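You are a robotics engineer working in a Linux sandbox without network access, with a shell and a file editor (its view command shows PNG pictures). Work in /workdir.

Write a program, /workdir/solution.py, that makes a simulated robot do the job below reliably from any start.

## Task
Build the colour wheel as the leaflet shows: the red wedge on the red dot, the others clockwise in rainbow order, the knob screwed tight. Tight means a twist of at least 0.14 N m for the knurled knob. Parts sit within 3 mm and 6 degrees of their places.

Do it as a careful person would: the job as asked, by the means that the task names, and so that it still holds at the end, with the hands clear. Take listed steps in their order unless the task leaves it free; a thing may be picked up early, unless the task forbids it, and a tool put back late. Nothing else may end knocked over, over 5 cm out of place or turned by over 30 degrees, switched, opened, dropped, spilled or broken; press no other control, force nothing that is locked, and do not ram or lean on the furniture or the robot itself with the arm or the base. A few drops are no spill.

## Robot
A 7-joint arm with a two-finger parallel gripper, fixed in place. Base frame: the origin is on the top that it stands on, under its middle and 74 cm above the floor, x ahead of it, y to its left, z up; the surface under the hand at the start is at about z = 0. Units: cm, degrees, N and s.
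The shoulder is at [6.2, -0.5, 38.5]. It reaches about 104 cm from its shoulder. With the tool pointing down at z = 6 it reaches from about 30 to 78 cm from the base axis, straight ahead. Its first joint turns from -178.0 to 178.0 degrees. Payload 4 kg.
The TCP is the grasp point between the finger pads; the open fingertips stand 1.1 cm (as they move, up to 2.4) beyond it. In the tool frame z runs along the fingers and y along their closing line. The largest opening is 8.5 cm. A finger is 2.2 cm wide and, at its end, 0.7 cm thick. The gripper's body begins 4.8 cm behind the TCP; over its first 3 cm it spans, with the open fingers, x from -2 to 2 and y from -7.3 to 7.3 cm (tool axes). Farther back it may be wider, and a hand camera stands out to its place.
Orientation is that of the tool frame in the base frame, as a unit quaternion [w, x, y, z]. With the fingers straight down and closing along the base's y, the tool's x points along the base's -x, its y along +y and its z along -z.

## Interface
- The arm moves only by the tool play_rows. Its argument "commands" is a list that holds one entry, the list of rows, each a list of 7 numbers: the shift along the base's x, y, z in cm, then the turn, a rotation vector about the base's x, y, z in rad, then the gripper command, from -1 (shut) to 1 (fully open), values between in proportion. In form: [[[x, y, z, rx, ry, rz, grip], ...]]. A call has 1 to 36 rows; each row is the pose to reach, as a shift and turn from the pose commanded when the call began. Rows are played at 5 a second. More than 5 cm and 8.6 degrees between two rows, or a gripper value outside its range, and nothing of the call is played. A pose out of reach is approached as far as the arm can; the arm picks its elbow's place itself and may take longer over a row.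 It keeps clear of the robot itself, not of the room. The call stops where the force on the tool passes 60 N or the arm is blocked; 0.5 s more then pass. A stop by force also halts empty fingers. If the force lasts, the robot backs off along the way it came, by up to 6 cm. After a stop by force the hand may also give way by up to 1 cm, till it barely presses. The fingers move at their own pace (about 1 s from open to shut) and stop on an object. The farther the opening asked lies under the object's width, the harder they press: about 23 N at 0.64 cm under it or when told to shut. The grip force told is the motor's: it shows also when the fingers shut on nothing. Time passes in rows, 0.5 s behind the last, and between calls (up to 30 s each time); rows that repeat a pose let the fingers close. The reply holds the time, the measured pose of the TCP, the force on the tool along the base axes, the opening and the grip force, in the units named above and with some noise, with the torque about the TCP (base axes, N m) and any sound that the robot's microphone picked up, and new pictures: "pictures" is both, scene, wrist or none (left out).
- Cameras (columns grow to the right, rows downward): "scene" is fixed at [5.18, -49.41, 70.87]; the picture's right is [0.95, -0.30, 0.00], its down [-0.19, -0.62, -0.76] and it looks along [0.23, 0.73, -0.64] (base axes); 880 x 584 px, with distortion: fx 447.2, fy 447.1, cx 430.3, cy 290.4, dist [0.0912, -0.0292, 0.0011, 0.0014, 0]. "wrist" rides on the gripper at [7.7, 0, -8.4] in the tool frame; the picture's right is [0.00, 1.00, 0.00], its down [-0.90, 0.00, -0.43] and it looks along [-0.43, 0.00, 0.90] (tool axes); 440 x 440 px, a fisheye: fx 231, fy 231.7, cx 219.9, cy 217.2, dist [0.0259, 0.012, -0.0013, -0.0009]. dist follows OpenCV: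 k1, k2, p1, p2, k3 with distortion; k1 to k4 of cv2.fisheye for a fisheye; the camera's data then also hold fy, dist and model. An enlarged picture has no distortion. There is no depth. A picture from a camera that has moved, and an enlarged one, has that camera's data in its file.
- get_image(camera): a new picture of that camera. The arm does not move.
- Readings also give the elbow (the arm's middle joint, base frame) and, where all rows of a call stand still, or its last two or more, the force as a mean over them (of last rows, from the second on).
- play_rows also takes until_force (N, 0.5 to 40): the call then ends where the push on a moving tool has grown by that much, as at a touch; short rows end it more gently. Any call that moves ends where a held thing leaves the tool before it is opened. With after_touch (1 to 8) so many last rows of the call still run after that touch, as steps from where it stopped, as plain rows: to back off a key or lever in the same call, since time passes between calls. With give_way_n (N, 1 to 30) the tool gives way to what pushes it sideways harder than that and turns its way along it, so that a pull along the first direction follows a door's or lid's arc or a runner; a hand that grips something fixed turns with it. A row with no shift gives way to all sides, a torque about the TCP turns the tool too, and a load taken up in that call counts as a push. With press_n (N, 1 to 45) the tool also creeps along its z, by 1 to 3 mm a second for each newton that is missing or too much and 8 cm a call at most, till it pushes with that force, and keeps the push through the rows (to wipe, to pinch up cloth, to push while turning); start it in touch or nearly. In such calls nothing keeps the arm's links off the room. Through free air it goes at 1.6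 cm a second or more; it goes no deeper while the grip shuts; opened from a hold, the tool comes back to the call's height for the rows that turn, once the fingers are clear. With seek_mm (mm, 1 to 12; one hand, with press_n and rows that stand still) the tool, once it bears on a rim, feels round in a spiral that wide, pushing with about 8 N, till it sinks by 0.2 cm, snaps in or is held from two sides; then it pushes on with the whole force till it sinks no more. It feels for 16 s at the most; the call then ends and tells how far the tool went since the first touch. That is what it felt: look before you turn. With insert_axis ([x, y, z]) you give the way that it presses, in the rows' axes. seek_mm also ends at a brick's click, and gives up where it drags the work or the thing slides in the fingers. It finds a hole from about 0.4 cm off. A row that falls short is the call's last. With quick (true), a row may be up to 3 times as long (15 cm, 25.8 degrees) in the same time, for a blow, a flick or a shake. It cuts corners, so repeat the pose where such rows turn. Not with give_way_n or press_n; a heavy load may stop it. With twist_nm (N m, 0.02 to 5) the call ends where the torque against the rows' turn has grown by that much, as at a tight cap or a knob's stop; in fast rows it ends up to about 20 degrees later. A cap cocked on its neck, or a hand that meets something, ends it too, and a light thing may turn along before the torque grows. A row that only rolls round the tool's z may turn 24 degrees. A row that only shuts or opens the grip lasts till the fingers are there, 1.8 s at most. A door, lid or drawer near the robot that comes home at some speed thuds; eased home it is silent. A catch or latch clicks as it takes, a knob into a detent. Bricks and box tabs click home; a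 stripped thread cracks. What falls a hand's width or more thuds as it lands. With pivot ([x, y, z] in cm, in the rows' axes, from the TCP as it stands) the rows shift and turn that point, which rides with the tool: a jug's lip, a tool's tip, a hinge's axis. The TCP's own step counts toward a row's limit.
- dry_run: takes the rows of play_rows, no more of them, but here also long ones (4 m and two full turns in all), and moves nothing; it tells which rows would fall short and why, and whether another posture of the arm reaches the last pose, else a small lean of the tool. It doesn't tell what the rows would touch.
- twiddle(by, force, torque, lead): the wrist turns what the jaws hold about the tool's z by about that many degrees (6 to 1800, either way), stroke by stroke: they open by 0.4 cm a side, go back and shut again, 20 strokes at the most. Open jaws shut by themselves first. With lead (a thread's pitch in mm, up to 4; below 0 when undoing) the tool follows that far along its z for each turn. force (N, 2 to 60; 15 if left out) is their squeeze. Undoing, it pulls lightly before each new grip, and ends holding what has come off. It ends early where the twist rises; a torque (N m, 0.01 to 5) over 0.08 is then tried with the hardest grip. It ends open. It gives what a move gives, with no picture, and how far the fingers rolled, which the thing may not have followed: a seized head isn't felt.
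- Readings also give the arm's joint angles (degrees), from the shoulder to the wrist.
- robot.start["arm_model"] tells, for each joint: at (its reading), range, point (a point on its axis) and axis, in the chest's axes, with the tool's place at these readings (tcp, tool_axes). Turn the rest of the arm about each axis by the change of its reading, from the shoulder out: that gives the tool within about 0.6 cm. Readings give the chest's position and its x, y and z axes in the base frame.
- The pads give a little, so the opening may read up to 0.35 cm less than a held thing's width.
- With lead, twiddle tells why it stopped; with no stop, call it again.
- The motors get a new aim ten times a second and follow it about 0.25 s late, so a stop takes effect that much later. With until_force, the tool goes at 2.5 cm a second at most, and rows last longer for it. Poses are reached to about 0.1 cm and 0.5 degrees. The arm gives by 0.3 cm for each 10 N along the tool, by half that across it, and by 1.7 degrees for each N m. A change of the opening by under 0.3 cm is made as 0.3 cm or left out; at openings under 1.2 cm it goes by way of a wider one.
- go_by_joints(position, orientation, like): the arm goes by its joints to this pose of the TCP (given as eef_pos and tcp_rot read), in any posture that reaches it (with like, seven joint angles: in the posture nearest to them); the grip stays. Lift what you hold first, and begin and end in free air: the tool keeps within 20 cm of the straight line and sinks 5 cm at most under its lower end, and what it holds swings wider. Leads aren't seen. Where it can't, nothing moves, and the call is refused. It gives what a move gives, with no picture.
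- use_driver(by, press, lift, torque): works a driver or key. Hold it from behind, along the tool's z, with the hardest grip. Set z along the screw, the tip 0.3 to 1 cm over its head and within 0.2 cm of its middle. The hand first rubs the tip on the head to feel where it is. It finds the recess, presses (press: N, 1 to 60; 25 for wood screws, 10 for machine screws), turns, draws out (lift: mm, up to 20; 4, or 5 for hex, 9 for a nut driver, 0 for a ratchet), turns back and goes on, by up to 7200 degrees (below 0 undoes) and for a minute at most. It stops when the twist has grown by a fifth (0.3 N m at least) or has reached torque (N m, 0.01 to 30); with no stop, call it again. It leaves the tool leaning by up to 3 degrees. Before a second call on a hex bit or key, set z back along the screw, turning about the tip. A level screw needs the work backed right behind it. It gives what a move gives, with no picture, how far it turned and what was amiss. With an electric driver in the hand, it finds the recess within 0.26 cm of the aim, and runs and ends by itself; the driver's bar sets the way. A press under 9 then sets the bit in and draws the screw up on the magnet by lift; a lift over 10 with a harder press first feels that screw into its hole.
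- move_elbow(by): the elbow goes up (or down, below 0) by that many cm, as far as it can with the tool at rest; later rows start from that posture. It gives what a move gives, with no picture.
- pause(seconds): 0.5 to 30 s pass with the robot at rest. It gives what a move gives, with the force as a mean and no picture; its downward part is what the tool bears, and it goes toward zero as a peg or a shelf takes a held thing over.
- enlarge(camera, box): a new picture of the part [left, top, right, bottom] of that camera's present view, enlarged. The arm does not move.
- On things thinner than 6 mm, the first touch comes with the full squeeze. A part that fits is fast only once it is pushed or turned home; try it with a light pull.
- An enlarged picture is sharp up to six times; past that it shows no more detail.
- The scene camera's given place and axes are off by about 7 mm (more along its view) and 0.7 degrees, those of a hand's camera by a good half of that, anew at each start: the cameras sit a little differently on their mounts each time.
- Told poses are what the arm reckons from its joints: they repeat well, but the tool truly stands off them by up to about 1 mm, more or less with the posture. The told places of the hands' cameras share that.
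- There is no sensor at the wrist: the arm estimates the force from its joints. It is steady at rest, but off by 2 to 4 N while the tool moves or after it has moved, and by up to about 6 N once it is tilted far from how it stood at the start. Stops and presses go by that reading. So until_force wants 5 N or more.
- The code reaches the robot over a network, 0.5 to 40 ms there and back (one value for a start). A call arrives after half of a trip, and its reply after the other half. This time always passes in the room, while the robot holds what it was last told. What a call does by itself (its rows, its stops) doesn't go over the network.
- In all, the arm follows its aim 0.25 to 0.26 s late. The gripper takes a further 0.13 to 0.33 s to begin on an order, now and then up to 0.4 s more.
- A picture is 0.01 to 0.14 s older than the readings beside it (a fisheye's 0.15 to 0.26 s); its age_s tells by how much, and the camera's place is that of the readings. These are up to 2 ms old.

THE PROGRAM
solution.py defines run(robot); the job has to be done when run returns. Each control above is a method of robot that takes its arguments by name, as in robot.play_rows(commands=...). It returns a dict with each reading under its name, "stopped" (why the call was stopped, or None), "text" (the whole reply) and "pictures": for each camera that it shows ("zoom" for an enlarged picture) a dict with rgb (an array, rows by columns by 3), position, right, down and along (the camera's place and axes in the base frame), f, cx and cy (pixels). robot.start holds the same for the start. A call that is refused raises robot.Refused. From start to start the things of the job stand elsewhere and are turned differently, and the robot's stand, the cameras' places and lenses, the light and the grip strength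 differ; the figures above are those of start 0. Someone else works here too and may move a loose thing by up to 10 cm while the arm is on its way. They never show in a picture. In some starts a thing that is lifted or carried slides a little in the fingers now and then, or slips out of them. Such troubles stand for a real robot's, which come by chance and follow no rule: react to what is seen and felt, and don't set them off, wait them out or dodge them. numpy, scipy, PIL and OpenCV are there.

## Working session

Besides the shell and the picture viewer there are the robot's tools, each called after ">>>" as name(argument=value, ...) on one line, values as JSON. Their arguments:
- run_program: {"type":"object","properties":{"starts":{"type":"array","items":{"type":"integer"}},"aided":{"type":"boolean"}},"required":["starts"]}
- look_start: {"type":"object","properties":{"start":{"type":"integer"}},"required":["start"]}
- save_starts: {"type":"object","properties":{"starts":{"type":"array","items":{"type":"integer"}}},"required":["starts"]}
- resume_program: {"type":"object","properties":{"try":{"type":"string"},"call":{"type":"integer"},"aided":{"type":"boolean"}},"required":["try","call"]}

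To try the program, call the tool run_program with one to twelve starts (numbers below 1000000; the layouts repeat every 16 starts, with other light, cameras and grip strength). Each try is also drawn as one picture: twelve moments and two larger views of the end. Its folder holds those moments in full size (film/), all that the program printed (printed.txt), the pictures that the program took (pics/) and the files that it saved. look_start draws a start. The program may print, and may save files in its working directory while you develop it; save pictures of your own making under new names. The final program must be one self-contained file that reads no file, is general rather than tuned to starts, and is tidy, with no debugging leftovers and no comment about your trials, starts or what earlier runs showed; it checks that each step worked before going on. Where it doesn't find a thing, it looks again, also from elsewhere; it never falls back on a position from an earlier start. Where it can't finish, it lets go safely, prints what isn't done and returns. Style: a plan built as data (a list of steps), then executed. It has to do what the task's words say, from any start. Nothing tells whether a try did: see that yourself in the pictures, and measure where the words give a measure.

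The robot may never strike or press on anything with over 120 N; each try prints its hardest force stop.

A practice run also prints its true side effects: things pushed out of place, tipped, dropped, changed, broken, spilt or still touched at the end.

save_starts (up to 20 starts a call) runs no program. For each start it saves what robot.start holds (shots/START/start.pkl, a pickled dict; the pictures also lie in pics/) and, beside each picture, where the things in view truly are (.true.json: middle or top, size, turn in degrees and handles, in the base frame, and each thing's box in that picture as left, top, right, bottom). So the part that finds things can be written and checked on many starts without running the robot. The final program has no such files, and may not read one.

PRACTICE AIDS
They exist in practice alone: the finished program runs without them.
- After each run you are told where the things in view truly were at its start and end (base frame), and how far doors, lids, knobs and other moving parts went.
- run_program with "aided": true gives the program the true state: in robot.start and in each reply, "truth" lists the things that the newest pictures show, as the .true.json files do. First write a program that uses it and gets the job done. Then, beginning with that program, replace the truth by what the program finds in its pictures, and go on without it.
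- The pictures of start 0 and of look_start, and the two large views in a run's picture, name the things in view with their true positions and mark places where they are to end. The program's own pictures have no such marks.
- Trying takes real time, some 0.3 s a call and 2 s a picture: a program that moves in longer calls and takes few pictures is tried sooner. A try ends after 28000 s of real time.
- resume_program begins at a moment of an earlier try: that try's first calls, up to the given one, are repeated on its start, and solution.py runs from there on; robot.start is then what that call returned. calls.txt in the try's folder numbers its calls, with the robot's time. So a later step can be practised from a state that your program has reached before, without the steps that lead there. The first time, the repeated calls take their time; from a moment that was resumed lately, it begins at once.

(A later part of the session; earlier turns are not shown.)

```bash
cd /workdir/dev; cat p1_core.py
```

```text
"""Builds the colour wheel: bush, wheel, seven wedges and the knob go onto the spindle stand.

Lengths are in cm. A pose is a 4 x 4 matrix. A part's own frame has z along its axis and the origin
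at its middle; a wedge's x points to its arc and the wheel's x to its red dots.
"""
from collections import namedtuple
from copy import copy
from functools import lru_cache
from itertools import product

import cv2
import numpy as np
from numpy.linalg import inv as inverse
from scipy.spatial.transform import Rotation

X, Y, Z = np.eye(3)


class Trouble(Exception):
    """A step did not work out; the text says why."""


class Refusal(Trouble):
    """The robot refused a call and did not move."""


# ---------------------------------------------------------------- poses

def pose(rotation=None, position=(0, 0, 0)):
    result = np.eye(4)
    if rotation is not None:
        result[:3, :3] = rotation
    result[:3, 3] = position
    return result


def at(x=0.0, y=0.0, z=0.0):
    return pose(None, (x, y, z))


def about(axis, degrees):
    return pose(Rotation.from_rotvec(np.radians(degrees) * np.asarray(axis, float)).as_matrix())


def shifted(frame, shift):
    return pose(frame[:3, :3], frame[:3, 3] + shift)


def nudged(frame, step):
    """The frame shifted by step[:3] and turned by step[3:] (rad), both in its own axes."""
    return frame @ pose(cv2.Rodrigues(np.array(step[3:6], float))[0], step[:3])


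def placed(frame, points):
    return np.asarray(points) @ frame[:3, :3].T + frame[:3, 3]


def unit(vectors):
    return vectors / (np.linalg.norm(vectors, axis=-1, keepdims=True) + 1e-12)


def angle(a, b):
    return float(np.degrees(np.arccos(np.clip(unit(a) @ unit(b), -1, 1))))


def bearing(vector):
    return float(np.degrees(np.arctan2(vector[1], vector[0])))


def distance(a, b):
    return float(np.linalg.norm(a[:3, 3] - b[:3, 3]))


def turn_between(a, b):
    """The rotation vector, in base axes, that takes frame a's axes to frame b's."""
    return Rotation.from_matrix(b[:3, :3] @ a[:3, :3].T).as_rotvec()


def with_axis(frame, axis):
    """The frame turned the short way until its z lies along the axis."""
    swing = about(unit(np.cross(frame[:3, 2], axis)), angle(frame[:3, 2], axis))
    return pose(swing[:3, :3] @ frame[:3, :3], frame[:3, 3])


def ring(radius, z, count=48, x=0.0):
    turn = np.arange(count) * 2 * np.pi / count
    return np.c_[x + radius * np.cos(turn), radius * np.sin(turn), np.full(count, z)]


def drum(radius, low, high, count=48):
    return np.vstack([ring(radius, low, count), ring(radius, high, count)])


def block(xs, ys, zs):
    return np.array(list(product(xs, ys, zs)), float)


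def rectangle(width, length, z, rounding=0.0):
    corners = np.array([(1, 1, 0), (-1, 1, 0), (-1, -1, 0), (1, -1, 0)]) * [width / 2 - rounding, length / 2 - rounding, 0]
    arc = np.arange(5 if rounding else 1)
    return np.vstack([corner + ring(rounding, z, 16)[(arc + 4 * number) % 16] for number, corner in enumerate(corners)])


def yaws(step):
    return [about(Z, yaw) for yaw in np.arange(0, 360, step)]


def lowest(balls, frame):
    """The height of the lowest point of balls (x, y, z, radius) that ride with the frame."""
    return float((placed(frame, balls[:, :3])[:, 2] - balls[:, 3]).min())


# ---------------------------------------------------------------- the robot's build

SHOULDER = np.array([6.0, 0.0, 38.5])
UPPER_ARM, FOREARM, WRIST_TO_TCP = 42.08, 31.43, 30.96
JOINT_LOW = np.array([-168, -115, -165, 12, -160, -111, -160])
JOINT_HIGH = np.array([168, 115, 165, 142, 160, 111, 160])
SWIVELS = (0, 15, -15, 30, -30, 45, -45, 60, -60)
DRAWN_IN = np.array([np.nan, 8, 0, 122, 0, 50, np.nan])
CLEARANCE = 1.5
WIDEST = 8.5
DOWN = pose(np.diag([-1.0, 1.0, -1.0]))


def fingertip(width):
    """How far the fingertips stand beyond the TCP at this opening."""
    return float(np.sqrt(5.715 ** 2 - (width / 2 - 0.47) ** 2) - 3.25)


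def hand_balls(width):
    """Balls (x, y, z, radius in the tool frame) that cover the hand at this opening."""
    half, tip = width / 2, fingertip(width)
    knuckle, crank = np.array([half + 2.2, tip - 5.0]), np.array([6.2, -6.4 - 0.3 * width])
    side = [(x, half + 0.36, tip - 0.36, 0.36) for x in (-0.76, 0, 0.76)]
    side += [(x, half + 0.63, tip - back, 0.63) for x in (-0.5, 0.5) for back in (1.3, 2.2, 3.1)]
    side += [(x, half + 0.8, tip - 4.6, 0.95) for x in (-1.0, 1.0)]
    side += [(x, *spot, 0.95) for x in (-0.6, 0.6) for spot in np.linspace(knuckle, crank, 4)]
    side += [(0, 1.3, -6.8, 2.0), (0, 2.5, -9.0, 2.2), (6.0, 3.0, -15.3, 2.3)]
    middle = [(0, 0, z, 4.0) for z in (-12.5, -16, -20, -24)]
    middle += [(-4, 0, -9.8, 2.1), (-4, 0, -11.3, 2.1), (5.3, 0, -11.5, 1.2), (8.3, 0, -10, 2.2),
               (6, 0, -15.3, 2.3)]
    return np.vstack([side, np.array(side) * [1, -1, 1, 1], middle])


def spin(degrees, first, second):
    result = np.eye(3)
    cos, sin = np.cos(np.radians(degrees)), np.sin(np.radians(degrees))
    result[[first, second, first, second], [first, second, second, first]] = cos, cos, -sin, sin
    return result


def forward(joints):
    """The tool's pose at these joint angles, and balls that cover the arm."""
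    upper = spin(joints[0], 0, 1) @ spin(joints[1], 2, 0)
    fore = upper @ spin(-joints[2], 0, 1) @ spin(joints[3], 2, 0)
    tool = fore @ spin(-joints[4], 0, 1) @ spin(joints[5], 2, 0) @ spin(180 - joints[6], 0, 1)
    elbow = SHOULDER + UPPER_ARM * upper[:, 2]
    wrist = elbow + FOREARM * fore[:, 2]
    spots = np.vstack([np.linspace(SHOULDER, elbow, 9)[5:], np.linspace(elbow, wrist, 9)[1:]])
    radii = [5, 5, 5.5, 6.5, 5.5, 5, 5, 5, 5, 5, 5, 5.5]
    return pose(tool, wrist + WRIST_TO_TCP * tool[:, 2]), np.c_[spots, radii]


def backward(tool, swivel, flipped=False):
    """Joint angles that reach the pose with the third joint at swivel, or None."""
    wrist = tool[:3, 3] - WRIST_TO_TCP * tool[:3, 2] - SHOULDER
    cos = (wrist @ wrist - UPPER_ARM ** 2 - FOREARM ** 2) / (2 * UPPER_ARM * FOREARM)
    if abs(cos) > 1:
        return None
    bend = np.degrees(np.arccos(cos))
    fore = spin(-swivel, 0, 1) @ spin(bend, 2, 0)
    reach = UPPER_ARM * Z + FOREARM * fore[:, 2]
    if np.hypot(*wrist[:2]) <= abs(reach[1]):
        return None
    out = np.sqrt(wrist[:2] @ wrist[:2] - reach[1] ** 2)
    heading = bearing(wrist) - bearing((out, reach[1]))
    lean = bearing((wrist[2], out)) - bearing((reach[2], reach[0]))
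    rest = (spin(heading, 0, 1) @ spin(lean, 2, 0) @ fore).T @ tool[:3, :3] @ spin(180, 0, 1)
    roll, pitch, twist = -bearing(rest[:, 2]), angle(rest[:, 2], Z), -bearing(rest[2] * [-1, 1, 0])
    if flipped:
        roll, pitch, twist = roll + 180, -pitch, twist + 180
    joints = (np.array([heading, lean, swivel, bend, roll, pitch, twist]) + 180) % 360 - 180
    return joints if np.all((joints >= JOINT_LOW) & (joints <= JOINT_HIGH)) else None


# ---------------------------------------------------------------- what is in the way

FACETS = unit(np.vstack([ring(1, -1, 28), ring(1, 0, 28), ring(1, 1, 28), Z, -Z]))
BOARD_TOP = 1.2
MOUNT = [block((-9, 12.6), (-14, 22.8), (7.0, 10.3)), drum(11.8, 0, 8), drum(5.5, 8, 40) + [6, 0, 0],
         drum(5.5, 8, 12) + [-6, 18.5, 0], drum(4, 8, 120) + [-6, 18.5, 0]]
# The bench frame has its origin under the middle of the wedge board and y towards the wall.
FURNITURE = {
    "cabinet": block((-90, 36), (7, 40), (56.5, 130)),
    "back wall": block((-90, 90), (35, 60), (0, 130)),
    "side wall": block((-110, -82), (-90, 40), (0, 130)),
    "cloth": block((-85, -67), (1, 28), (0, 7.5)),
    "leaflet": np.vstack([block((-51, -2), (14.5, 38), (0, 1)), block((-51, -2), (33, 38), (28,))]),
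}


class Obstacles:
    """Convex solids, each kept as the planes that enclose it."""

    def __init__(self, solids):
        normals = [FACETS @ frame[:3, :3].T for frame, _ in solids]
        self.limits = np.array([(placed(frame, points) @ facets.T).max(0)
                                for (frame, points), facets in zip(solids, normals)])
        self.normals = np.vstack(normals)

    def distances(self, points):
        """For each point, how far it lies outside the nearest solid."""
        return ((points @ self.normals.T).reshape(len(points), *self.limits.shape) - self.limits).max(2).min(1)

    def gap(self, balls, frame=None):
        """The least distance from the balls to a solid or to the bench top."""
        middles = balls[:, :3] if frame is None else placed(frame, balls[:, :3])
        return float((np.minimum(self.distances(middles), middles[:, 2]) - balls[:, 3]).min())

    def hide(self, points, eye, margin=0.0):
        """For each point, whether a solid grown by the margin lies between it and the eye."""
        start = (points @ self.normals.T).reshape(len(points), *self.limits.shape) - self.limits - margin
        end = (self.normals @ eye).reshape(self.limits.shape) - self.limits - margin
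        share = start / np.where(start == end, 1e-9, start - end)
        enter = np.where(start > 0, np.where(end > 0, np.inf, share), 0).max(2)
        leave = np.where((start <= 0) & (end > 0), share, 1).min(2)
        return (enter < leave).any(1)


def posture(path, obstacles, near, swings=0):
    """The handiest joint angles from which the arm can follow the path, and their cost; or None.

    swings tells how far the third joint has moved at each pose of the path."""
    best = None
    for swivel in SWIVELS:
        if best is not None and abs(swivel) / 10 > best[1]:
            break
        for flipped in (False, True):
            chain = [backward(tool, third, flipped) for tool, third in zip(path, np.full(len(path), swivel) + swings)]
            if any(joints is None for joints in chain):
                continue
            if len(chain) > 1 and np.abs(np.diff(chain, axis=0)).max() > 40:
                continue
            gap = min(obstacles.gap(forward(joints)[1]) for joints in chain)
            margin = np.minimum(chain - JOINT_LOW, JOINT_HIGH - chain).min()
            cost = (abs(swivel) / 10 + max(0, 3 - gap) + max(0, 10 - margin) / 5
                    + max(0, 15 - np.abs(chain)[:, 5].min()) / 5
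                    + max(0, abs(chain[0][4]) - 70) / 20 + np.abs(chain[0] - near).max() / 90)
            if gap > 0.3 and (best is None or cost < best[1]):
                best = chain[0], cost
    return best


def find_route(start, end, gap):
    """Postures from start to end with free air between them; gap tells a posture's distance from obstacles.

    A tree of free moves grows from either end, towards a drawn-in posture, until the two meet."""
    random = np.random.default_rng(0)

    def is_free(a, b):
        least = min(CLEARANCE, gap(a) - 0.1, gap(b) - 0.1)
        way = np.linspace(a, b, int(np.abs(b - a).max() / 2) + 3)
        return all(gap(angles) >= least for angles in random.permutation(way))

    def shortened(route):
        if len(route) < 2:
            return route
        reach = next((count for count in range(len(route) - 1, 1, -1) if is_free(route[0], route[count])), 1)
        return route[:1] + shortened(route[reach:])

    def taut(route):
        for _, stop in product(range(40), range(1, len(route) - 1)):
            before, via, after = route[stop - 1:stop + 2]
            closer = via + random.random() * random.random(7) * ((before + after) / 2 - via)
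            if gap(closer) >= min(CLEARANCE + 0.3, gap(via)) and is_free(before, closer) and is_free(closer, after):
                route[stop] = closer
        return shortened(route)

    if is_free(start, end):
        return [start, end]
    trees = [[start]], [[end]]
    for number in range(6000):
        tree, other = trees[number % 2], trees[1 - number % 2]
        stem = tree[random.integers(len(tree))]
        aim = np.where(np.isnan(DRAWN_IN), start + random.random() * (end - start), DRAWN_IN)
        aim += random.normal(size=7) * min(10 + number / 5, 60)
        via = np.clip(stem[-1] + random.random() ** 2 * (aim - stem[-1]), JOINT_LOW, JOINT_HIGH)
        is_handy = forward(via)[0][2, 2] < -0.2 and abs(via[2]) < 75
        if is_handy and gap(via) >= min(CLEARANCE + 0.3, gap(stem[-1])) and is_free(stem[-1], via):
            tree.append(stem + [via])
            nearest = min(other, key=lambda branch: np.abs(branch[-1] - via)[:6].sum())
            if is_free(via, nearest[-1]):
                route = tree[-1] + nearest[::-1]
                return taut(shortened(route[::-1] if number % 2 else route))
    raise Trouble("no free way for the arm")


# ---------------------------------------------------------------- moving

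class Arm:
    """The robot's controls in terms of poses: tool is the measured pose, aim the commanded one."""

    def __init__(self, robot):
        self.robot = robot
        self.opening = WIDEST
        self.note(robot.start)

    def note(self, reply, aim=None):
        w, x, y, z = reply["tcp_rot"]
        self.tool = pose(Rotation.from_quat([x, y, z, w]).as_matrix(), reply["eef_pos"])
        self.joints = np.array(reply["joint angles"], float)
        self.width = reply["grip_width"]
        reached = aim is not None and not reply["stopped"] and distance(aim, self.tool) < 1
        self.aim = aim if reached else self.tool

    def call(self, control, aim=None, **arguments):
        """Uses a control that moves the arm. Gives the reason if it was stopped."""
        try:
            reply = getattr(self.robot, control)(**arguments)
        except self.robot.Refused as refusal:
            raise Refusal(f"{control} was refused: {refusal}") from refusal
        if "left the tool" in (reply["stopped"] or ""):
            self.note(self.robot.pause(seconds=1))
            raise Trouble("the part slipped from the fingers")
        self.note(reply, aim)
        return reply["stopped"]

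    def rows(self, steps):
        grip = float(np.clip(2 * self.opening / WIDEST - 1, -1, 1))
        return [[[*map(float, step), grip] for step in steps]]

    def way_to(self, target):
        return np.r_[target[:3, 3] - self.aim[:3, 3], turn_between(self.aim, target)]

    def slide(self, target, pace=1.5, **options):
        """Goes straight to the target at pace cm a row. Gives the reason if it was stopped."""
        way = self.way_to(target)
        count = max(np.linalg.norm(way[:3]), 20 * np.linalg.norm(way[3:])) / pace
        count = int(np.clip(np.ceil(count), 1, 35))
        steps = [way * share for share in (*np.arange(1, count + 1) / count, 1)]
        return self.call("play_rows", target, commands=self.rows(steps), **options)

    def move(self, target, pace=1.5):
        """Goes straight to the target through free air."""
        stopped = self.slide(target, pace)
        if stopped or distance(self.tool, target) > 0.8:
            raise Trouble(f"a move fell short: {stopped or 'out of reach'}")

    def settle(self, target):
        """Goes to a target close by and takes out what is left between it and the measured pose."""
        self.move(target, 0.8)
        for _ in range(2):
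            if distance(self.tool, target) > 0.025 or np.linalg.norm(turn_between(self.tool, target)) > 0.004:
                self.move(target @ inverse(self.tool) @ self.aim)

    def lower(self, depth, pace, force=6):
        """Goes down until it touches something, by depth at most. Gives the reason if it was stopped."""
        legs = int(depth / pace / 35) + 1
        for _ in range(legs):
            if stopped := self.slide(shifted(self.aim, -depth / legs * Z), pace, until_force=force):
                return stopped
        return None

    def can_slide(self, target):
        try:
            answer = self.robot.dry_run(commands=self.rows([self.way_to(target)]))
        except self.robot.Refused:
            return False
        return "every row is in reach" in answer["text"]

    def grip(self, opening):
        if opening != self.opening:
            self.opening = opening
            self.call("play_rows", self.aim, commands=self.rows([np.zeros(6)] * 3))

    def jump(self, target, joints):
        x, y, z, w = Rotation.from_matrix(target[:3, :3]).as_quat()
        if stopped := self.call("go_by_joints", target, position=target[:3, 3].tolist(),
                                orientation=[float(w), float(x), float(y), float(z)], like=joints.tolist()):
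            raise Trouble(f"a move fell short: {stopped}")

    def travel(self, target, joints, obstacles, balls):
        """Goes by its joints to the target, keeping itself and the balls at the tool clear of the obstacles."""

        def gap(angles):
            tool, arm = forward(angles)
            return min(obstacles.gap(balls, tool), obstacles.gap(arm) + 1)

        route = find_route(self.joints, joints, gap)
        legs = [angles for a, b in zip(route, route[1:])
                for angles in np.linspace(a, b, int(abs(b[0] - a[0]) / 60) + 2)[1:]]
        while legs:
            try:
                self.jump(forward(legs[0])[0] if legs[1:] else target, legs[0])
                legs.pop(0)
            except Refusal:
                if np.abs(legs[0] - self.joints).max() < 20:
                    raise
                legs.insert(0, (self.joints + legs[0]) / 2)
```

```bash
cd /workdir/dev; cat p2_view.py p3_parts.py p6_scout.py
```

```text
# ---------------------------------------------------------------- pictures

def camera_pose(picture):
    axes = np.array([picture["right"], picture["down"], picture["along"]], float).T
    return pose(Rotation.from_matrix(axes).as_matrix(), picture["position"])


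class View:
    """A picture with its camera's pose, and the hand's pose and opening when it was taken."""

    def __init__(self, picture, camera, tool=None, width=WIDEST):
        self.picture, self.camera, self.tool, self.width = picture, camera, tool, width
        self.rgb = np.asarray(picture["rgb"])
        self.smooth = cv2.GaussianBlur(self.rgb.astype(np.float32), (0, 0), 0.9)
        self.focal = np.array([picture["f"], picture.get("fy", picture["f"])], float)
        self.middle = np.array([picture["cx"], picture["cy"]], float)
        self.eye = camera[:3, 3]

    def pixels(self, points, camera=None):
        camera = self.camera if camera is None else camera
        local = (np.asarray(points) - camera[:3, 3]) @ camera[:3, :3]
        flat = local[..., :2] / np.maximum(local[..., 2:], 1e-3)
        model = self.picture.get("model")
        if model in ("fisheye", "radial"):
            k = self.picture["dist"]
            off = np.linalg.norm(flat, axis=-1, keepdims=True) + 1e-9
            if model == "fisheye":
                bent = np.arctan(off)
                flat = flat / off * bent * np.polyval([*k[3::-1], 1], bent ** 2)
            else:
                flat = flat * np.polyval([k[1], k[0], 1], np.minimum(off, 1.7) ** 2)
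        return flat * self.focal + self.middle

    def rays(self, pixels):
        """Directions through pixels of an enlarged picture, which has no distortion."""
        flat = (np.asarray(pixels, float) - self.middle) / self.focal
        return unit(np.concatenate([flat, np.ones_like(flat[..., :1])], -1) @ self.camera[:3, :3].T)

    def on_level(self, pixels, z):
        rays = self.rays(pixels)
        return self.eye + rays * (z - self.eye[2]) / rays[..., 2:]

    def scale(self, point):
        """Pixels per cm at this point."""
        return float(self.focal[0] / max(1.0, (point - self.eye) @ self.camera[:3, 2]))

    def corrected(self, step):
        view = copy(self)
        view.camera = nudged(self.camera, step)
        view.eye = view.camera[:3, 3]
        return view

    def inside(self, pixels, margin=2):
        size = np.array(self.rgb.shape[1::-1])
        return np.all((pixels >= margin) & (pixels <= size - 1 - margin), axis=-1)


def sample(image, pixels):
    pixels = pixels.astype(np.float32)
    return cv2.remap(image, pixels[..., 0], pixels[..., 1], cv2.INTER_LINEAR,
                     borderMode=cv2.BORDER_REPLICATE)


class Eyes:
    """Takes pictures. The hand camera's pose comes from the tool's pose and its mounting."""

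    def __init__(self, arm):
        self.arm = arm
        picture = arm.robot.get_image(camera="wrist")["pictures"]["wrist"]
        self.lens = View(picture, camera_pose(picture))
        self.mounting = inverse(arm.tool) @ self.lens.camera

    def from_hand(self, picture):
        return View(picture, self.arm.tool @ self.mounting, self.arm.tool, self.arm.width)

    def wide(self):
        return self.from_hand(self.arm.robot.get_image(camera="wrist")["pictures"]["wrist"])

    def scene(self):
        picture = self.arm.robot.get_image(camera="scene")["pictures"]["scene"]
        return View(picture, camera_pose(picture))

    def close_up(self, points):
        """An enlarged picture from the hand that takes in these points."""
        size = self.lens.rgb.shape[0]
        pixels = np.clip(self.lens.pixels(points, self.arm.tool @ self.mounting), 0, size)
        half = float(np.clip(np.ptp(pixels, axis=0).max() / 2, size / 12, size / 2))
        middle = np.clip((pixels.min(0) + pixels.max(0)) / 2, half, size - half)
        box = np.clip(np.r_[middle - half, middle + half], 0, size).tolist()
        return self.from_hand(self.arm.robot.enlarge(camera="wrist", box=box)["pictures"]["zoom"])


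# ---------------------------------------------------------------- the parts

COLOURS = ("red", "orange", "yellow", "green", "teal", "blue", "purple")
SECTOR = 360 / len(COLOURS)
POCKET_RADIUS = 5.15
POCKET_FLOOR, WHEEL_TOP, HUB_TOP = 0.4, 1.2, 2.6
CONE_TOP, SPINDLE_TOP = 3.05, 9.3


def sector(inner, outer, inset, z):
    """The outline of a wedge or a pocket, about the wheel's axis."""
    half = np.radians(SECTOR / 2)
    heel = (inner, inner * np.tan(half) - inset / np.cos(half))
    arc = np.linspace(-1, 1, 9) * (half - np.arcsin(inset / outer))
    flat = np.vstack([(heel[0], -heel[1]), np.c_[np.cos(arc), np.sin(arc)] * outer, heel])
    return np.c_[flat, np.full(len(flat), z)]


WEDGE = np.vstack([sector(3.0 + bevel, 7.3 - bevel, 0.23 + bevel, z)
                   for bevel, z in ((0.15, -1), (0, -0.85), (0, 0.85), (0.15, 1))]) - POCKET_RADIUS * X
STAND = np.vstack([drum(6.5, 0, 1.2, 72), ring(6.1, 1.6, 72)])
SOLIDS = {
    "stand": [STAND, drum(1.7, 1.6, CONE_TOP), drum(0.4, CONE_TOP, SPINDLE_TOP)],
    "bush": [drum(1.0, -1.25, 1.25)],
    "wheel": [drum(7.8, 0, WHEEL_TOP, 72), drum(1.05, WHEEL_TOP, HUB_TOP)],
    "knob": [drum(1.6, -0.5, 1), drum(0.9, -1, -0.5)],
    **{colour: [WEDGE] for colour in COLOURS},
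}
SCREW_TRAVEL, THREAD_PITCH_MM = 0.75, 1.25

# Where a part goes: the part that carries it, its pose there, how far above that pose it enters,
# and how far it is then screwed down.
Seat = namedtuple("Seat", "base pose entry travel", defaults=[0.0])
SEATS = {
    "bush": Seat("stand", at(z=CONE_TOP + 1.25), SPINDLE_TOP - CONE_TOP),
    "wheel": Seat("stand", at(z=CONE_TOP + 2.5), SPINDLE_TOP - CONE_TOP - 2.5),
    **{colour: Seat("wheel", about(Z, -SECTOR * pocket) @ at(POCKET_RADIUS, 0, POCKET_FLOOR + 1),
                    WHEEL_TOP - POCKET_FLOOR) for pocket, colour in enumerate(COLOURS)},
    "knob": Seat("wheel", at(z=HUB_TOP + 1 + SCREW_TRAVEL), 0.4, SCREW_TRAVEL),
}

# The things that parts lie on or next to: their usual place in the bench frame, and their outlines.
PROPS = {
    "wedge board": (at(0, 0), [rectangle(23, 26, z) for z in (0, BOARD_TOP)]),
    "wheel board": (at(-50, 0), [rectangle(19, 26, z) for z in (0, BOARD_TOP)]),
    "tub": (at(24, 8), [rectangle(18, 28, 7, 3)]),
}
BOARDS = ("wedge board", "wheel board")
TUB = np.vstack([rectangle(18.4, 28.4, z, 3) for z in (0, 7.2)])
LOOSE_THINGS = block((-200, 200), (-200, 200), (0, SPINDLE_TOP))
CRUISE = SPINDLE_TOP + 2.5


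def extent(name):
    return float(np.abs(SOLIDS[name][0]).max())


class Bench:
    """What is known of the workplace: where each thing was last seen, and which parts are fitted."""

    def __init__(self, frame):
        self.parts = {}
        self.fitted = ["stand"]
        self.anchor(frame)

    def anchor(self, frame):
        self.frame = frame
        self.props = {name: frame @ place for name, (place, _) in PROPS.items()}

    def group(self, name):
        """The parts that move together with this one."""
        return self.fitted if name in self.fitted else [name]

    def update(self, name, frame):
        change = frame @ inverse(self.parts.setdefault(name, frame))
        for member in self.group(name):
            self.parts[member] = change @ self.parts[member]

    def seat(self, name):
        frame = self.parts[SEATS[name].base] @ SEATS[name].pose
        return frame if name in COLOURS else with_axis(frame, Z)

    def fixtures(self):
        return ([(np.eye(4), points) for points in MOUNT] + [(self.props["tub"], TUB)]
                + [(self.frame, points) for points in FURNITURE.values()])

    def boards(self):
        return [(self.props[name], np.vstack(PROPS[name][1])) for name in BOARDS]

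    def solids(self, without=()):
        """The fixtures and the parts: all that can hide something."""
        return self.fixtures() + [(frame, points) for name, frame in self.parts.items() if name not in without
                                  for points in SOLIDS[name]]

    def obstacles(self, without=()):
        return Obstacles(self.solids(without) + self.boards())

    def airspace(self):
        """What the hand travels clear of: the fixtures, and any place where a loose thing may stand by now."""
        return Obstacles(self.fixtures() + [(np.eye(4), LOOSE_THINGS)])

    def taken(self, point, name):
        """Whether something other than the part is known to be at this point."""
        return (Obstacles(self.solids(self.group(name))).distances(point[None])[0] < 0.05
                or Obstacles(self.fixtures()).distances(point[None])[0] < 0.7)

    def free_spot(self, name, near):
        """A level place with room for the part and the hand, at an easy reach and close to a point."""
        radius = extent(name) + 1.5
        things, boards = Obstacles(self.solids([name])), Obstacles(self.boards())
        best = None
        for point in placed(self.frame, block(np.arange(-62, 10, 2), np.arange(-22, 10, 2), (0,))):
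            under = set(boards.distances(point + ring(radius, BOARD_TOP / 2, 12)) < 0)
            room = things.distances(point + [Z, 7 * Z]).min() - radius
            if len(under) == 1 and room > 0:
                cost = (max(0, 7 - room) + max(0, abs(np.linalg.norm((point - SHOULDER)[:2]) - 48) - 6) / 2
                        + np.linalg.norm(point - near) / 15)
                if best is None or cost < best[0]:
                    best = cost, point + BOARD_TOP * under.pop() * Z
        if best is None:
            raise Trouble(f"no room to set the {name} down")
        return best[1]


def viewpoint(arm, eyes, bench, point, reach, slope, others):
    """A tool pose and posture from which the hand's camera sees the point from about reach cm, at this
    slope to the tool's axis, along a line that differs from those to the other eye points."""
    heading = about(Z, bearing(point - SHOULDER))
    balls, airspace, screens = hand_balls(arm.opening), bench.airspace(), Obstacles(bench.fixtures())
    options = []
    for lean, bank, yaw in product((0, 15, -15, 30, -30, 45, -45, 60), (0, 22, -22), yaws(30)):
        tool = heading @ about(Y, lean) @ about(X, bank) @ yaw @ DOWN
        effort = abs(lean) / 20 + abs(bank) / 12 + np.linalg.norm(turn_between(arm.tool, tool)) / 2
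        for side in (0, 0.3, -0.3):
            sight = tool[:3, :3] @ unit(np.array([slope, side, 1]))
            slant, apart = angle(sight, -Z), min((angle(sight, point - other) for other in others), default=90)
            if slant < 65 and apart > 14:
                cost = effort + abs(side) + max(0, slant - 30) / 10 + max(0, 30 - apart) / 2
                options += [(cost + 4 * (farther - 1), tool, point - reach * farther * sight)
                            for farther in (1, 1.15, 1.35, 1.7)]
    best = None
    for cost, tool, eye in sorted(options, key=lambda option: option[0]):
        if best is not None and cost > best[0] - 0.3:
            break
        tool = shifted(tool, eye - tool[:3, :3] @ eyes.mounting[:3, 3])
        line = np.c_[np.linspace(point + 5 * unit(eye - point), eye, 12), np.full(12, 0.7)]
        if airspace.gap(balls, tool) > CLEARANCE and screens.gap(line) > 0:
            found = posture([tool], airspace, arm.joints)
            if found and (best is None or cost + found[1] < best[0]):
                best = cost + found[1], tool, found[0]
    if best is None:
        raise Trouble("no viewpoint within reach")
    return best[1:]


# ---------------------------------------------------------------- looking for things

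# Places in the bench frame: where the things are laid out, and where else to look for one.
STAND_AREA, WEDGE_AREA, WHEEL_AREA = (-26, -3, 2.2), (-1, 0, 2.2), (-52, -4, 2.2)
SEARCH_AREAS = (STAND_AREA, WEDGE_AREA, WHEEL_AREA, (-15, -22, 2.2), (-42, -26, 2.2), (-66, -22, 2.2), (-25, 14, 2.2))
ON_WHEEL = SEATS["wheel"].pose[2, 3] + WHEEL_TOP
MOUNTING_ERROR = (0.25, 0.25, 0.6, 0.45, 0.45, 0.45)
CLEAR_MATCH, FAIR_MATCH = 0.42, 0.3


class Scout:
    """Keeps the map of the bench up to date."""

    def __init__(self, arm):
        self.arm, self.eyes, self.bench = arm, Eyes(arm), None

    def look(self, point, radius, count=2, reach=21, slope=-0.33):
        """Pictures of the point's surroundings from different sides, taken with the hand empty."""
        self.arm.grip(WIDEST)
        views = []
        for _ in range(count):
            tool, joints = viewpoint(self.arm, self.eyes, self.bench, point, reach, slope, [view.eye for view in views])
            self.arm.travel(tool, joints, self.bench.airspace(), hand_balls(WIDEST))
            views.append(self.eyes.close_up(drum(radius, -1, 1.5) + point))
        return views

    def overlook(self, middle):
        return self.look(middle, 20, reach=34, slope=-0.14)

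    def picture_of(self, name):
        return self.eyes.close_up(placed(self.bench.parts[name], drum(extent(name) + 1, -1, 2)))

    def map_bench(self):
        """Finds the two boards in wide views, rolling the hand for more of them if need be."""
        views, start = [self.eyes.scene()], self.arm.aim
        for roll in (0, 70, -70):
            if roll:
                self.arm.slide(start @ about(Z, roll))
            views.append(self.eyes.wide())
            frame, score = find_bench(views)
            if score > 0.3:
                self.bench = Bench(frame)
                return
        self.arm.slide(start)
        raise Trouble("the boards were not found")

    def calibrate(self):
        """Finds the stand, and corrects the camera's mounting until views of it from three sides agree."""
        for place in self.leads("stand"):
            for _ in range(3):
                views = self.look(place * [1, 1, 0] + 2 * Z, 9, count=3, reach=26)
                guesses = [identify("stand", [view], place, self.bench, *LIES["stand"][0])[0] for view in views]
                frame, match, remount = refine(SHAPES["stand"], at(*np.mean(guesses, axis=0)[:3, 3]), views,
                                               (1, 1, 0.03, 0.1, 0.1, 0.01), self.bench.fixtures(),
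                                               reaches=(0.8, 0.5, 0.3, 0.15, 0, 0), remount=MOUNTING_ERROR)
                if match < CLEAR_MATCH:
                    break
                self.eyes.mounting = nudged(self.eyes.mounting, remount)
                place = frame[:3, 3]
                if np.linalg.norm(remount[:3]) < 0.15:
                    self.bench.update("stand", grounded("stand", frame))
                    return
        raise Trouble("the stand was not found")

    def survey(self, area, names):
        """Notes where the named props and loose parts are in an area of the bench."""
        bench = self.bench
        middle = placed(bench.frame, area)
        views = self.overlook(middle)
        for name in names:
            if name in PROPS:
                frame, match, _ = locate_prop(name, views, bench.frame @ PROPS[name][0])
                if name == "wedge board" and match > CLEAR_MATCH:
                    bench.anchor(frame)
                if match > FAIR_MATCH:
                    bench.props[name] = frame
                continue
            places = [place for place in spot(name, views, middle, bench) if np.linalg.norm(place - middle) < 23]
            fits = [identify(name, views, place, bench, *LIES[name][0]) for place in places[:3]]
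            frame, match = max(fits, key=lambda fit: fit[1], default=(None, 0))
            if match > FAIR_MATCH:
                bench.update(name, grounded(name, frame))

    def survey_around(self, name):
        """Notes anew where the loose parts near this one are."""
        bench = self.bench
        if name in bench.parts:
            near = [other for other, frame in bench.parts.items()
                    if other not in bench.fitted and distance(frame, bench.parts[name]) < 20]
            self.survey(placed(inverse(bench.frame), [*bench.parts[name][:2, 3], 2.2]), near)

    def leads(self, name):
        """Places to look for the part: where it last was, then those that wide views suggest."""
        bench = self.bench
        middles = list(placed(bench.frame, SEARCH_AREAS))
        if name in bench.parts:
            last = bench.parts[name][:3, 3]
            yield last
            middles = sorted([np.r_[last[:2], 2.2], *middles], key=lambda middle: np.linalg.norm(middle - last))
        for middle in middles:
            try:
                views = self.overlook(middle)
            except Trouble:
                continue
            places = [] if name == "wheel" and name in bench.fitted else spot(name, views, middle, bench)[:3]
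            if "wheel" in bench.fitted:
                high = spot(name, views, np.r_[middle[:2], ON_WHEEL + (name != "wheel") * 1.6], bench)
                axle = bench.parts["wheel"][:3, 3]
                places = [place for place in high if np.linalg.norm(place - axle) < 8 + 8 * (name == "wheel")][:2] + places
            yield from places

    def examine(self, name, place):
        """Measures the part's pose if it is near the place. Gives the views, or None if it isn't there."""
        bench = self.bench
        try:
            views = self.look(place, extent(name) + 1.8, reach=19 + extent(name) / 2)
        except Trouble:
            return None
        if name in bench.fitted:
            return views if self.follow(name, views, place) else None
        for attitudes, heights in LIES[name]:
            if name != "wheel" and place[2] > ON_WHEEL:
                heights = ON_WHEEL, ON_WHEEL + 3.5
            frame, match = identify(name, views, place, bench, attitudes, heights)
            if match > CLEAR_MATCH:
                bench.update(name, grounded(name, frame))
                return views
        return None

    def follow(self, name, views, place):
        """Measures the stand or the wheel on it, with all that it carries. Gives whether the views show it."""
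        bench = self.bench
        before = bench.parts[name]
        found, _ = identify(name, views, place, bench, yaws(3 if name == "wheel" else 360), (before[2, 3],) * 2)
        for guess in (found, before):
            bench.update(name, guess)
            try:
                self.track(name, views, CLEAR_MATCH)
                return True
            except Trouble:
                bench.update(name, before)
        return False

    def find(self, name):
        for place in self.leads(name):
            if views := self.examine(name, place):
                return views
        raise Trouble(f"the {name} was not found")

    def track(self, name, views, least=FAIR_MATCH):
        """Corrects the pose of a part that should be all but where it was last seen."""
        bench = self.bench
        before, (shape, others) = bench.parts[name], looks(name, bench)
        tilt, turn = {"stand": (0.1, 0.01), "bush": (0.5, 0.01), "knob": (0.5, 0.01)}.get(name, (0.7, 3))
        spread = 0.3, 0.3, 0.1 if name in bench.fitted else 0.03, tilt, tilt, turn
        frames = [before @ about(Z, turn * steps) for steps in (0, 1, -1, 2, -2)]
        frame, match, _ = search(shape, frames, grid((-0.4, 0.4), (-0.4, 0.4), (0, 0), 0.2), 0.3,
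                                 views, spread, others, before, keep=2)
        if match < least or distance(frame, before) > 0.7 or not in_colour(name, frame, views, others):
            raise Trouble(f"the {name} is no longer where it was")
        bench.update(name, frame)

    def seen_in_seat(self, name, views):
        """Whether the views show the part in its seat, or screwed down from there."""
        bench = self.bench
        seat, travel, others = bench.seat(name), SEATS[name].travel, bench.solids([name])
        if name == "wheel":
            frame, match = identify(name, views, seat[:3, 3], bench, LIES[name][0][0], (seat[2, 3],) * 2)
        else:
            side, tilt = (0.15, 5) if name in COLOURS else (0.05, 1)
            frame, match, _ = search(SHAPES[name], [seat], grid((0, 0), (0, 0), (-0.9 - travel, 0.9), 0.15), 0.3,
                                     views, (side, side, 0.3, tilt, tilt, 3), others)
        seat = shifted(seat, -np.clip(seat[2, 3] - frame[2, 3], 0, travel) * Z)
        seated = (match > FAIR_MATCH and distance(frame, seat) < 0.3 and angle(frame[:3, 2], seat[:3, 2]) < 5
                  and in_colour(name, frame, views, others))
        if seated:
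            bench.parts[name] = frame if name == "wheel" else seat
        return seated
```

```bash
cd /workdir/dev; cat p8_plan.py dbg.py tr.sh mk.sh h.py ed.py; ls /workdir; ls /workdir/runs 2>/dev/null | tail -30
```

```text
# ---------------------------------------------------------------- the job

class Job:
    """The steps of the job. Each raises Trouble unless it has checked that it worked."""

    def __init__(self, robot):
        self.arm = Arm(robot)
        self.scout = Scout(self.arm)
        self.hand = Hand(self.arm, self.scout)
        self.disturbed = False

    @property
    def bench(self):
        return self.scout.bench

    def map_bench(self):
        self.scout.map_bench()

    def calibrate(self):
        self.scout.calibrate()

    def survey(self, area, names):
        self.scout.survey(area, names)

    def confirm(self, name, views):
        """Whether the part is in its seat; keeps the list of fitted parts in step with that."""
        if name in self.bench.fitted:
            self.bench.fitted.remove(name)
        if self.scout.seen_in_seat(name, views):
            self.bench.fitted.append(name)
        return name in self.bench.fitted

    def take(self, name):
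        """Picks the part up so that it can go into its seat, setting it down for a better grasp if need be."""
        bench, hand = self.bench, self.hand
        for _ in range(4):
            self.scout.find(name)
            if plan := choose_grasp(bench, name, seats(bench, name), self.arm.joints, hand.failed):
                hand.pick(name, *plan)
                return
            plans = (choose_grasp(bench, name, rests(bench, name, tilt), self.arm.joints, hand.failed)
                     for tilt in REST_TILTS)
            if (plan := next(filter(None, plans), None)) is None:
                break
            hand.pick(name, *plan)
            hand.set_down()
        raise Trouble(f"no grasp was found for the {name}")

    def fit(self, name):
        scout = self.scout
        if self.disturbed:
            if self.confirm(name, scout.find(SEATS[name].base)):
                return
            scout.survey_around(name)
        self.take(name)
        self.hand.insert()
        self.arm.grip(WIDEST)
        if name in COLOURS:
            self.bench.fitted.append(name)
            views = [scout.picture_of("wheel")]
            scout.track("wheel", views)
        else:
            views = [scout.picture_of(name)]
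        if not self.confirm(name, views):
            raise Trouble(f"the {name} is not seen in its seat")

    def inspect(self):
        """Looks at the wedges from two sides, and fits again any that is not in its pocket."""
        views = self.scout.find("wheel")
        if amiss := [colour for colour in COLOURS if not self.confirm(colour, views)]:
            self.disturbed = True
            for colour in amiss:
                self.fit(colour)
            raise Trouble(f"not in its pocket at first: {', '.join(amiss)}")

    def screw(self):
        if self.disturbed:
            self.fit("knob")
        self.hand.screw_knob()
        seated = self.confirm("knob", [self.scout.picture_of("knob")])
        if not seated or distance(self.bench.parts["knob"], self.bench.seat("knob")) < SCREW_TRAVEL - 0.3:
            raise Trouble("the knob is not down on the hub")

    def withdraw(self):
        self.arm.grip(WIDEST)
        self.arm.move(shifted(self.arm.aim, 6 * Z))

    def recover(self):
        self.disturbed = True
        if self.bench is not None:
            self.hand.clear()


Step = namedtuple("Step", "goal action arguments", defaults=[()])
PLAN = [
    Step("find the boards", Job.map_bench),
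    Step("find the stand", Job.calibrate),
    Step("find the wedges", Job.survey, (WEDGE_AREA, ("wedge board", "tub", *COLOURS))),
    Step("find the wheel, bush and knob", Job.survey, (WHEEL_AREA, ("wheel board", "wheel", "bush", "knob"))),
    Step("put the bush on the spindle", Job.fit, ("bush",)),
    Step("put the wheel on the spindle", Job.fit, ("wheel",)),
    *[Step(f"put the {colour} wedge in its pocket", Job.fit, (colour,)) for colour in COLOURS],
    Step("check the wedges", Job.inspect),
    Step("put the knob on the spindle", Job.fit, ("knob",)),
    Step("screw the knob tight", Job.screw),
    Step("take the hand away", Job.withdraw),
]
ATTEMPTS = 12


def run(robot):
    job = Job(robot)
    for number, step in enumerate(PLAN):
        for _ in range(ATTEMPTS):
            try:
                step.action(job, *step.arguments)
                job.disturbed = False
                break
            except Trouble as trouble:
                print(f"Could not {step.goal} yet: {trouble}")
                job.recover()
        else:
            print("Not done:", "; ".join(step.goal for step in PLAN[number:]))
            return
    print("The colour wheel is built and its knob is tight.")


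# ---- development only
import pickle, time, sys, traceback
np.set_printoptions(precision=2,suppress=True,linewidth=250)
LOG=[]; TAG=['']; TRUTH={}; _T=open('trace.txt','w'); _S={'t':0,'depth':0,'job':None}
def say(*a): print(f"{_S['t']:6.0f}",' '*_S['depth'],*a,file=_T,flush=True)
def _key(n): return n.split()[0] if 'wedge' in n else n.split()[-1]
class _Spy:
    def __init__(s,r): s._r=r; s.start=r.start; s.Refused=r.Refused; s.n=0
    def __getattr__(s,k):
        f=getattr(s._r,k)
        def g(**a):
            s.n+=1; r=f(**a); _S['t']=r.get('t',_S['t'])
            for t in r.get('truth') or []:
                if 'board' not in t['name']: TRUTH[_key(t['name'])]=t
            opts={x:y for x,y in a.items() if x not in('commands','position','orientation','like','box','camera')}
            if r.get('stopped') or r.get('sound') or (k=='twiddle' and s.n%5<2) or 'seek_mm' in a:
                say(f'#{s.n}',k,opts,'->',(r.get('stopped') or '')[:150],'| p',np.array(r['eef_pos']),'F',r['wrist_force'],'w',r['grip_width'],'q',np.round(r['joint angles']),r.get('sound') or '',{x:r[x] for x in('fingers rolled',) if x in r})
            if k=='dry_run' and 'every row' not in r['text']: say('dry',r['text'][:300])
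            if 'seek_mm' in a and not _S.get('seek'): _S['seek']=1; say(r['text'][:600])
            if k=='enlarge' and not _S.get('enl'): _S['enl']=1; say(list(r.keys()))
            return r
        return g
def _err(name,f):
    t=TRUTH.get(name)
    if t is None or f is None: return ''
    c=placed(f,[0,0,{'stand':4.65,'wheel':1.3}.get(name,0)])
    dy=(bearing(f[:3,0])-90-t['yaw']+180)%360-180 if name in COLOURS or name=='wheel' else 0
    return f"err{c-t['centre']} T{t['tilt']} dy{dy:.1f}"
def _fr(f): return f"{f[:3,3]} t{angle(f[:3,2],Z):.1f} y{bearing(f[:3,0]):.1f}"
_fh=Eyes.from_hand
def _from_hand(self,picture):
    v=_fh(self,picture); b=_S['job'].bench; v.no=len(LOG)
    LOG.append(dict(tag=TAG[0],tool=v.tool,mounting=self.mounting.copy(),width=v.width,t=_S['t'],kind='wrist' if picture.get('model')=='fisheye' else 'zoom',truth=dict(TRUTH),
        parts=b and dict(b.parts),fitted=b and list(b.fitted),frame=b and b.frame,props=b and dict(b.props),pic={k:x for k,x in picture.items() if k!='rgb'},jpg=cv2.imencode('.png',v.rgb)[1])); return v
Eyes.from_hand=_from_hand
def _wrap(owner,name,before=None,after=None):
    f=owner[name] if isinstance(owner,dict) else getattr(owner,name)
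    def g(*a,**k):
        old=TAG[0]
        if before: TAG[0]=name; say(f'{name} #{_S["spy"].n}',before(*a,**k)); _S['depth']+=1
        c=time.process_time()
        try: r=f(*a,**k)
        except Trouble as e:
            if before: say('!!',e)
            raise
        finally:
            TAG[0]=old
            if before: _S['depth']-=1
        if after and (x:=after(r,*a,**k)): say(f'={name}',x,f'({time.process_time()-c:.0f}s)' if time.process_time()-c>3 else '')
        return r
    owner.__setitem__(name,g) if isinstance(owner,dict) else setattr(owner,name,g)
_N={id(s):n for n,s in SHAPES.items()}; G=globals()
_wrap(G,'identify',None,lambda r,n,v,*a:f"{n} v{[x.no for x in v]} m{r[1]:.2f} {_fr(r[0])} {_err(n,r[0])}")
_wrap(G,'locate_prop',None,lambda r,n,*a:f"{n} m{r[1]:.2f}")
_wrap(G,'find_bench',None,lambda r,*a:f"{r[1]:.2f} {_fr(r[0])}")
_wrap(G,'search',None,lambda r,s,f,sh,st,v,*a,**k:TAG[0] in('track','regard_held','seen_in_seat') and f"v{[x.no for x in v]} m{r.match:.2f} d{r.frame[:3,3]-f[0][:3,3]} r{np.degrees(turn_between(f[0],r.frame))}")
_wrap(G,'refine',None,lambda r,s,f,v,*a,**k:(f"m{r.match:.2f} {r.remount[:3]} {np.degrees(r.remount[3:])}" if 'remount' in k else k.get('reaches')==(0.15,0.08,0,0) and f"steady m{r.match:.2f} d{(r.frame[:3,3]-f[:3,3])@k['axes'][:3,:3]} r{np.degrees(turn_between(f,r.frame))@k['axes'][:3,:3]}"))
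_wrap(G,'choose_grasp',None,lambda r,b,n,g,*a:f"{n} goals{len(g)} z{g[0][2,3]:.1f} "+('none' if not r else f"c{r[0].cost:.1f}+{r[1].cost:.1f} w{r[0].width} o{r[0].opening:.1f} pitch{angle(r[0].hold[:3,2],-Z):.0f} roll{angle(r[0].hold[:3,2],r[0].tool[:3,2]):.0f} tilt{angle(r[1].tool[:3,2],-Z):.0f} q{np.round(r[1].joints)}"))
_wrap(Scout,'track',lambda s,n,*a:n,lambda r,s,n,*a:_fr(s.bench.parts[n])+' '+_err(n,s.bench.parts[n]))
_wrap(Scout,'seen_in_seat',lambda s,n,*a,**k:n,lambda r,s,n,*a,**k:f"{r} {_err(n,s.bench.seat(n))}")
_wrap(Scout,'examine',lambda s,n,p:f'{n} {p}')
_wrap(Scout,'overlook',lambda s,p:p)
_wrap(Hand,'regard_held',lambda s:'',lambda r,s:_fr(s.bench.parts[s.name])+' '+_err(s.name,s.bench.parts[s.name]))
_wrap(Hand,'pick',lambda s,n,*a:n,lambda r,s,*a:f'w{s.arm.width}')
_wrap(Hand,'sink',lambda s,*a,**k:'',lambda r,s,t,*a,**k:f'{r} short{s.arm.tool[:3,3]-t[:3,3]}')
_wrap(Hand,'set_down',lambda s:s.name)
_wrap(Job,'recover',lambda s:'')
_wrap(Arm,'travel',None,lambda r,s,t,j,*a:(np.abs(s.joints-j).max()>12 or distance(s.tool,t)>.15) and f'off {distance(s.tool,t):.2f} {np.round(s.joints)} want {np.round(j)}')
_ji=Job.__init__
def _init(s,r): _S['job']=s; _ji(s,r)
Job.__init__=_init
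def _step(st):
    def a(job,*x): say('STEP',st.goal,f'#{_S["spy"].n}'); return st.action(job,*x)
    return st._replace(action=a)
PLAN=[_step(s) for s in PLAN]
_run=run
def run(robot):
    _S['spy']=_Spy(robot); c=time.time()
    try: _run(_S['spy'])
    except Exception: say(traceback.format_exc()); print(traceback.format_exc()[-700:])
    finally: pickle.dump(LOG,open('views.pkl','wb')); say('real',round(time.time()-c),'cpu',round(time.process_time()))
#!/bin/bash
# tr.sh run from to [width]
sed -n "/$2/,/${3:-NEVER}/p" /workdir/runs/$1/trace.txt | grep -v -e 'track #' -e 'sink #' -e 'regard_held #' -e 'seen_in_seat #' -e '=search' | sed -e 's/the force on the tool changed.*tool got//' -e 's/play_rows //' -e "s/{'until_force': /{uf/" | cut -c1-${4:-170}
#!/bin/bash
cd /workdir/dev; cat p[0-9]_*.py "$@" > ../solution.py; python3 -m py_compile ../solution.py
from data import *
def log(run):
    d=sorted(glob.glob(f'/workdir/runs/{run}*/views.pkl'),key=len)[0]; out=[]
    for i,l in enumerate(pickle.load(open(d,'rb'))):
        p=dict(l['pic']); p['rgb']=cv2.imdecode(l['jpg'],1); v=View(p,l['tool']@l['mounting'],l['tool'],l['width']); v.l=l; v.no=i; v.tag=l['tag']
        if l['parts'] is not None:
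            b=Bench(l['frame']); b.parts=dict(l['parts']); b.fitted=list(l['fitted']); b.props=dict(l['props']); v.bench=b
        out.append(v)
    return out
def show(V,nos,cols=4,size=400,items=None):
    O=[]
    for n in nos:
        o=draw(V[n],items(V[n]) if items else []); cv2.putText(o,f'{n} {V[n].tag}',(8,36),0,1.3,(255,255,0),3); O.append(o)
    sheet(O,cols,size)
if __name__=='__main__':
    V=log(sys.argv[1]); nos=[int(a) for a in sys.argv[2].split(',')]; name=sys.argv[3] if len(sys.argv)>3 else None
    show(V,nos,min(4,len(nos)),items=name and (lambda v:[(SHAPES[name],v.bench.parts[name])]))
def sub(f,*pairs):
    s=open(f).read()
    for a,b in zip(pairs[::2],pairs[1::2]):
        assert s.count(a)==1,(f,a,s.count(a)); s=s.replace(a,b)
    open(f,'w').write(s)
def cut(f,a,b,new):
    s=open(f).read(); i=s.index(a); j=s.index(b,i) if b else len(s); open(f,'w').write(s[:i]+new+s[j:])
__pycache__
dev
ov.py
pics
runs
shots
solution.py
start0
tr.py
015_start9
016_start14
017_start0
017_start1
017_start11
017_start13
017_start2
017_start3
017_start5
017_start7
018_start3
019_start1
020_start0
020_start1
020_start11
020_start13
020_start2
020_start3
020_start5
020_start8
021_start100
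021_start102
021_start103
021_start105
021_start106
021_start108
021_start110
021_start111
021_start97
021_start98
```

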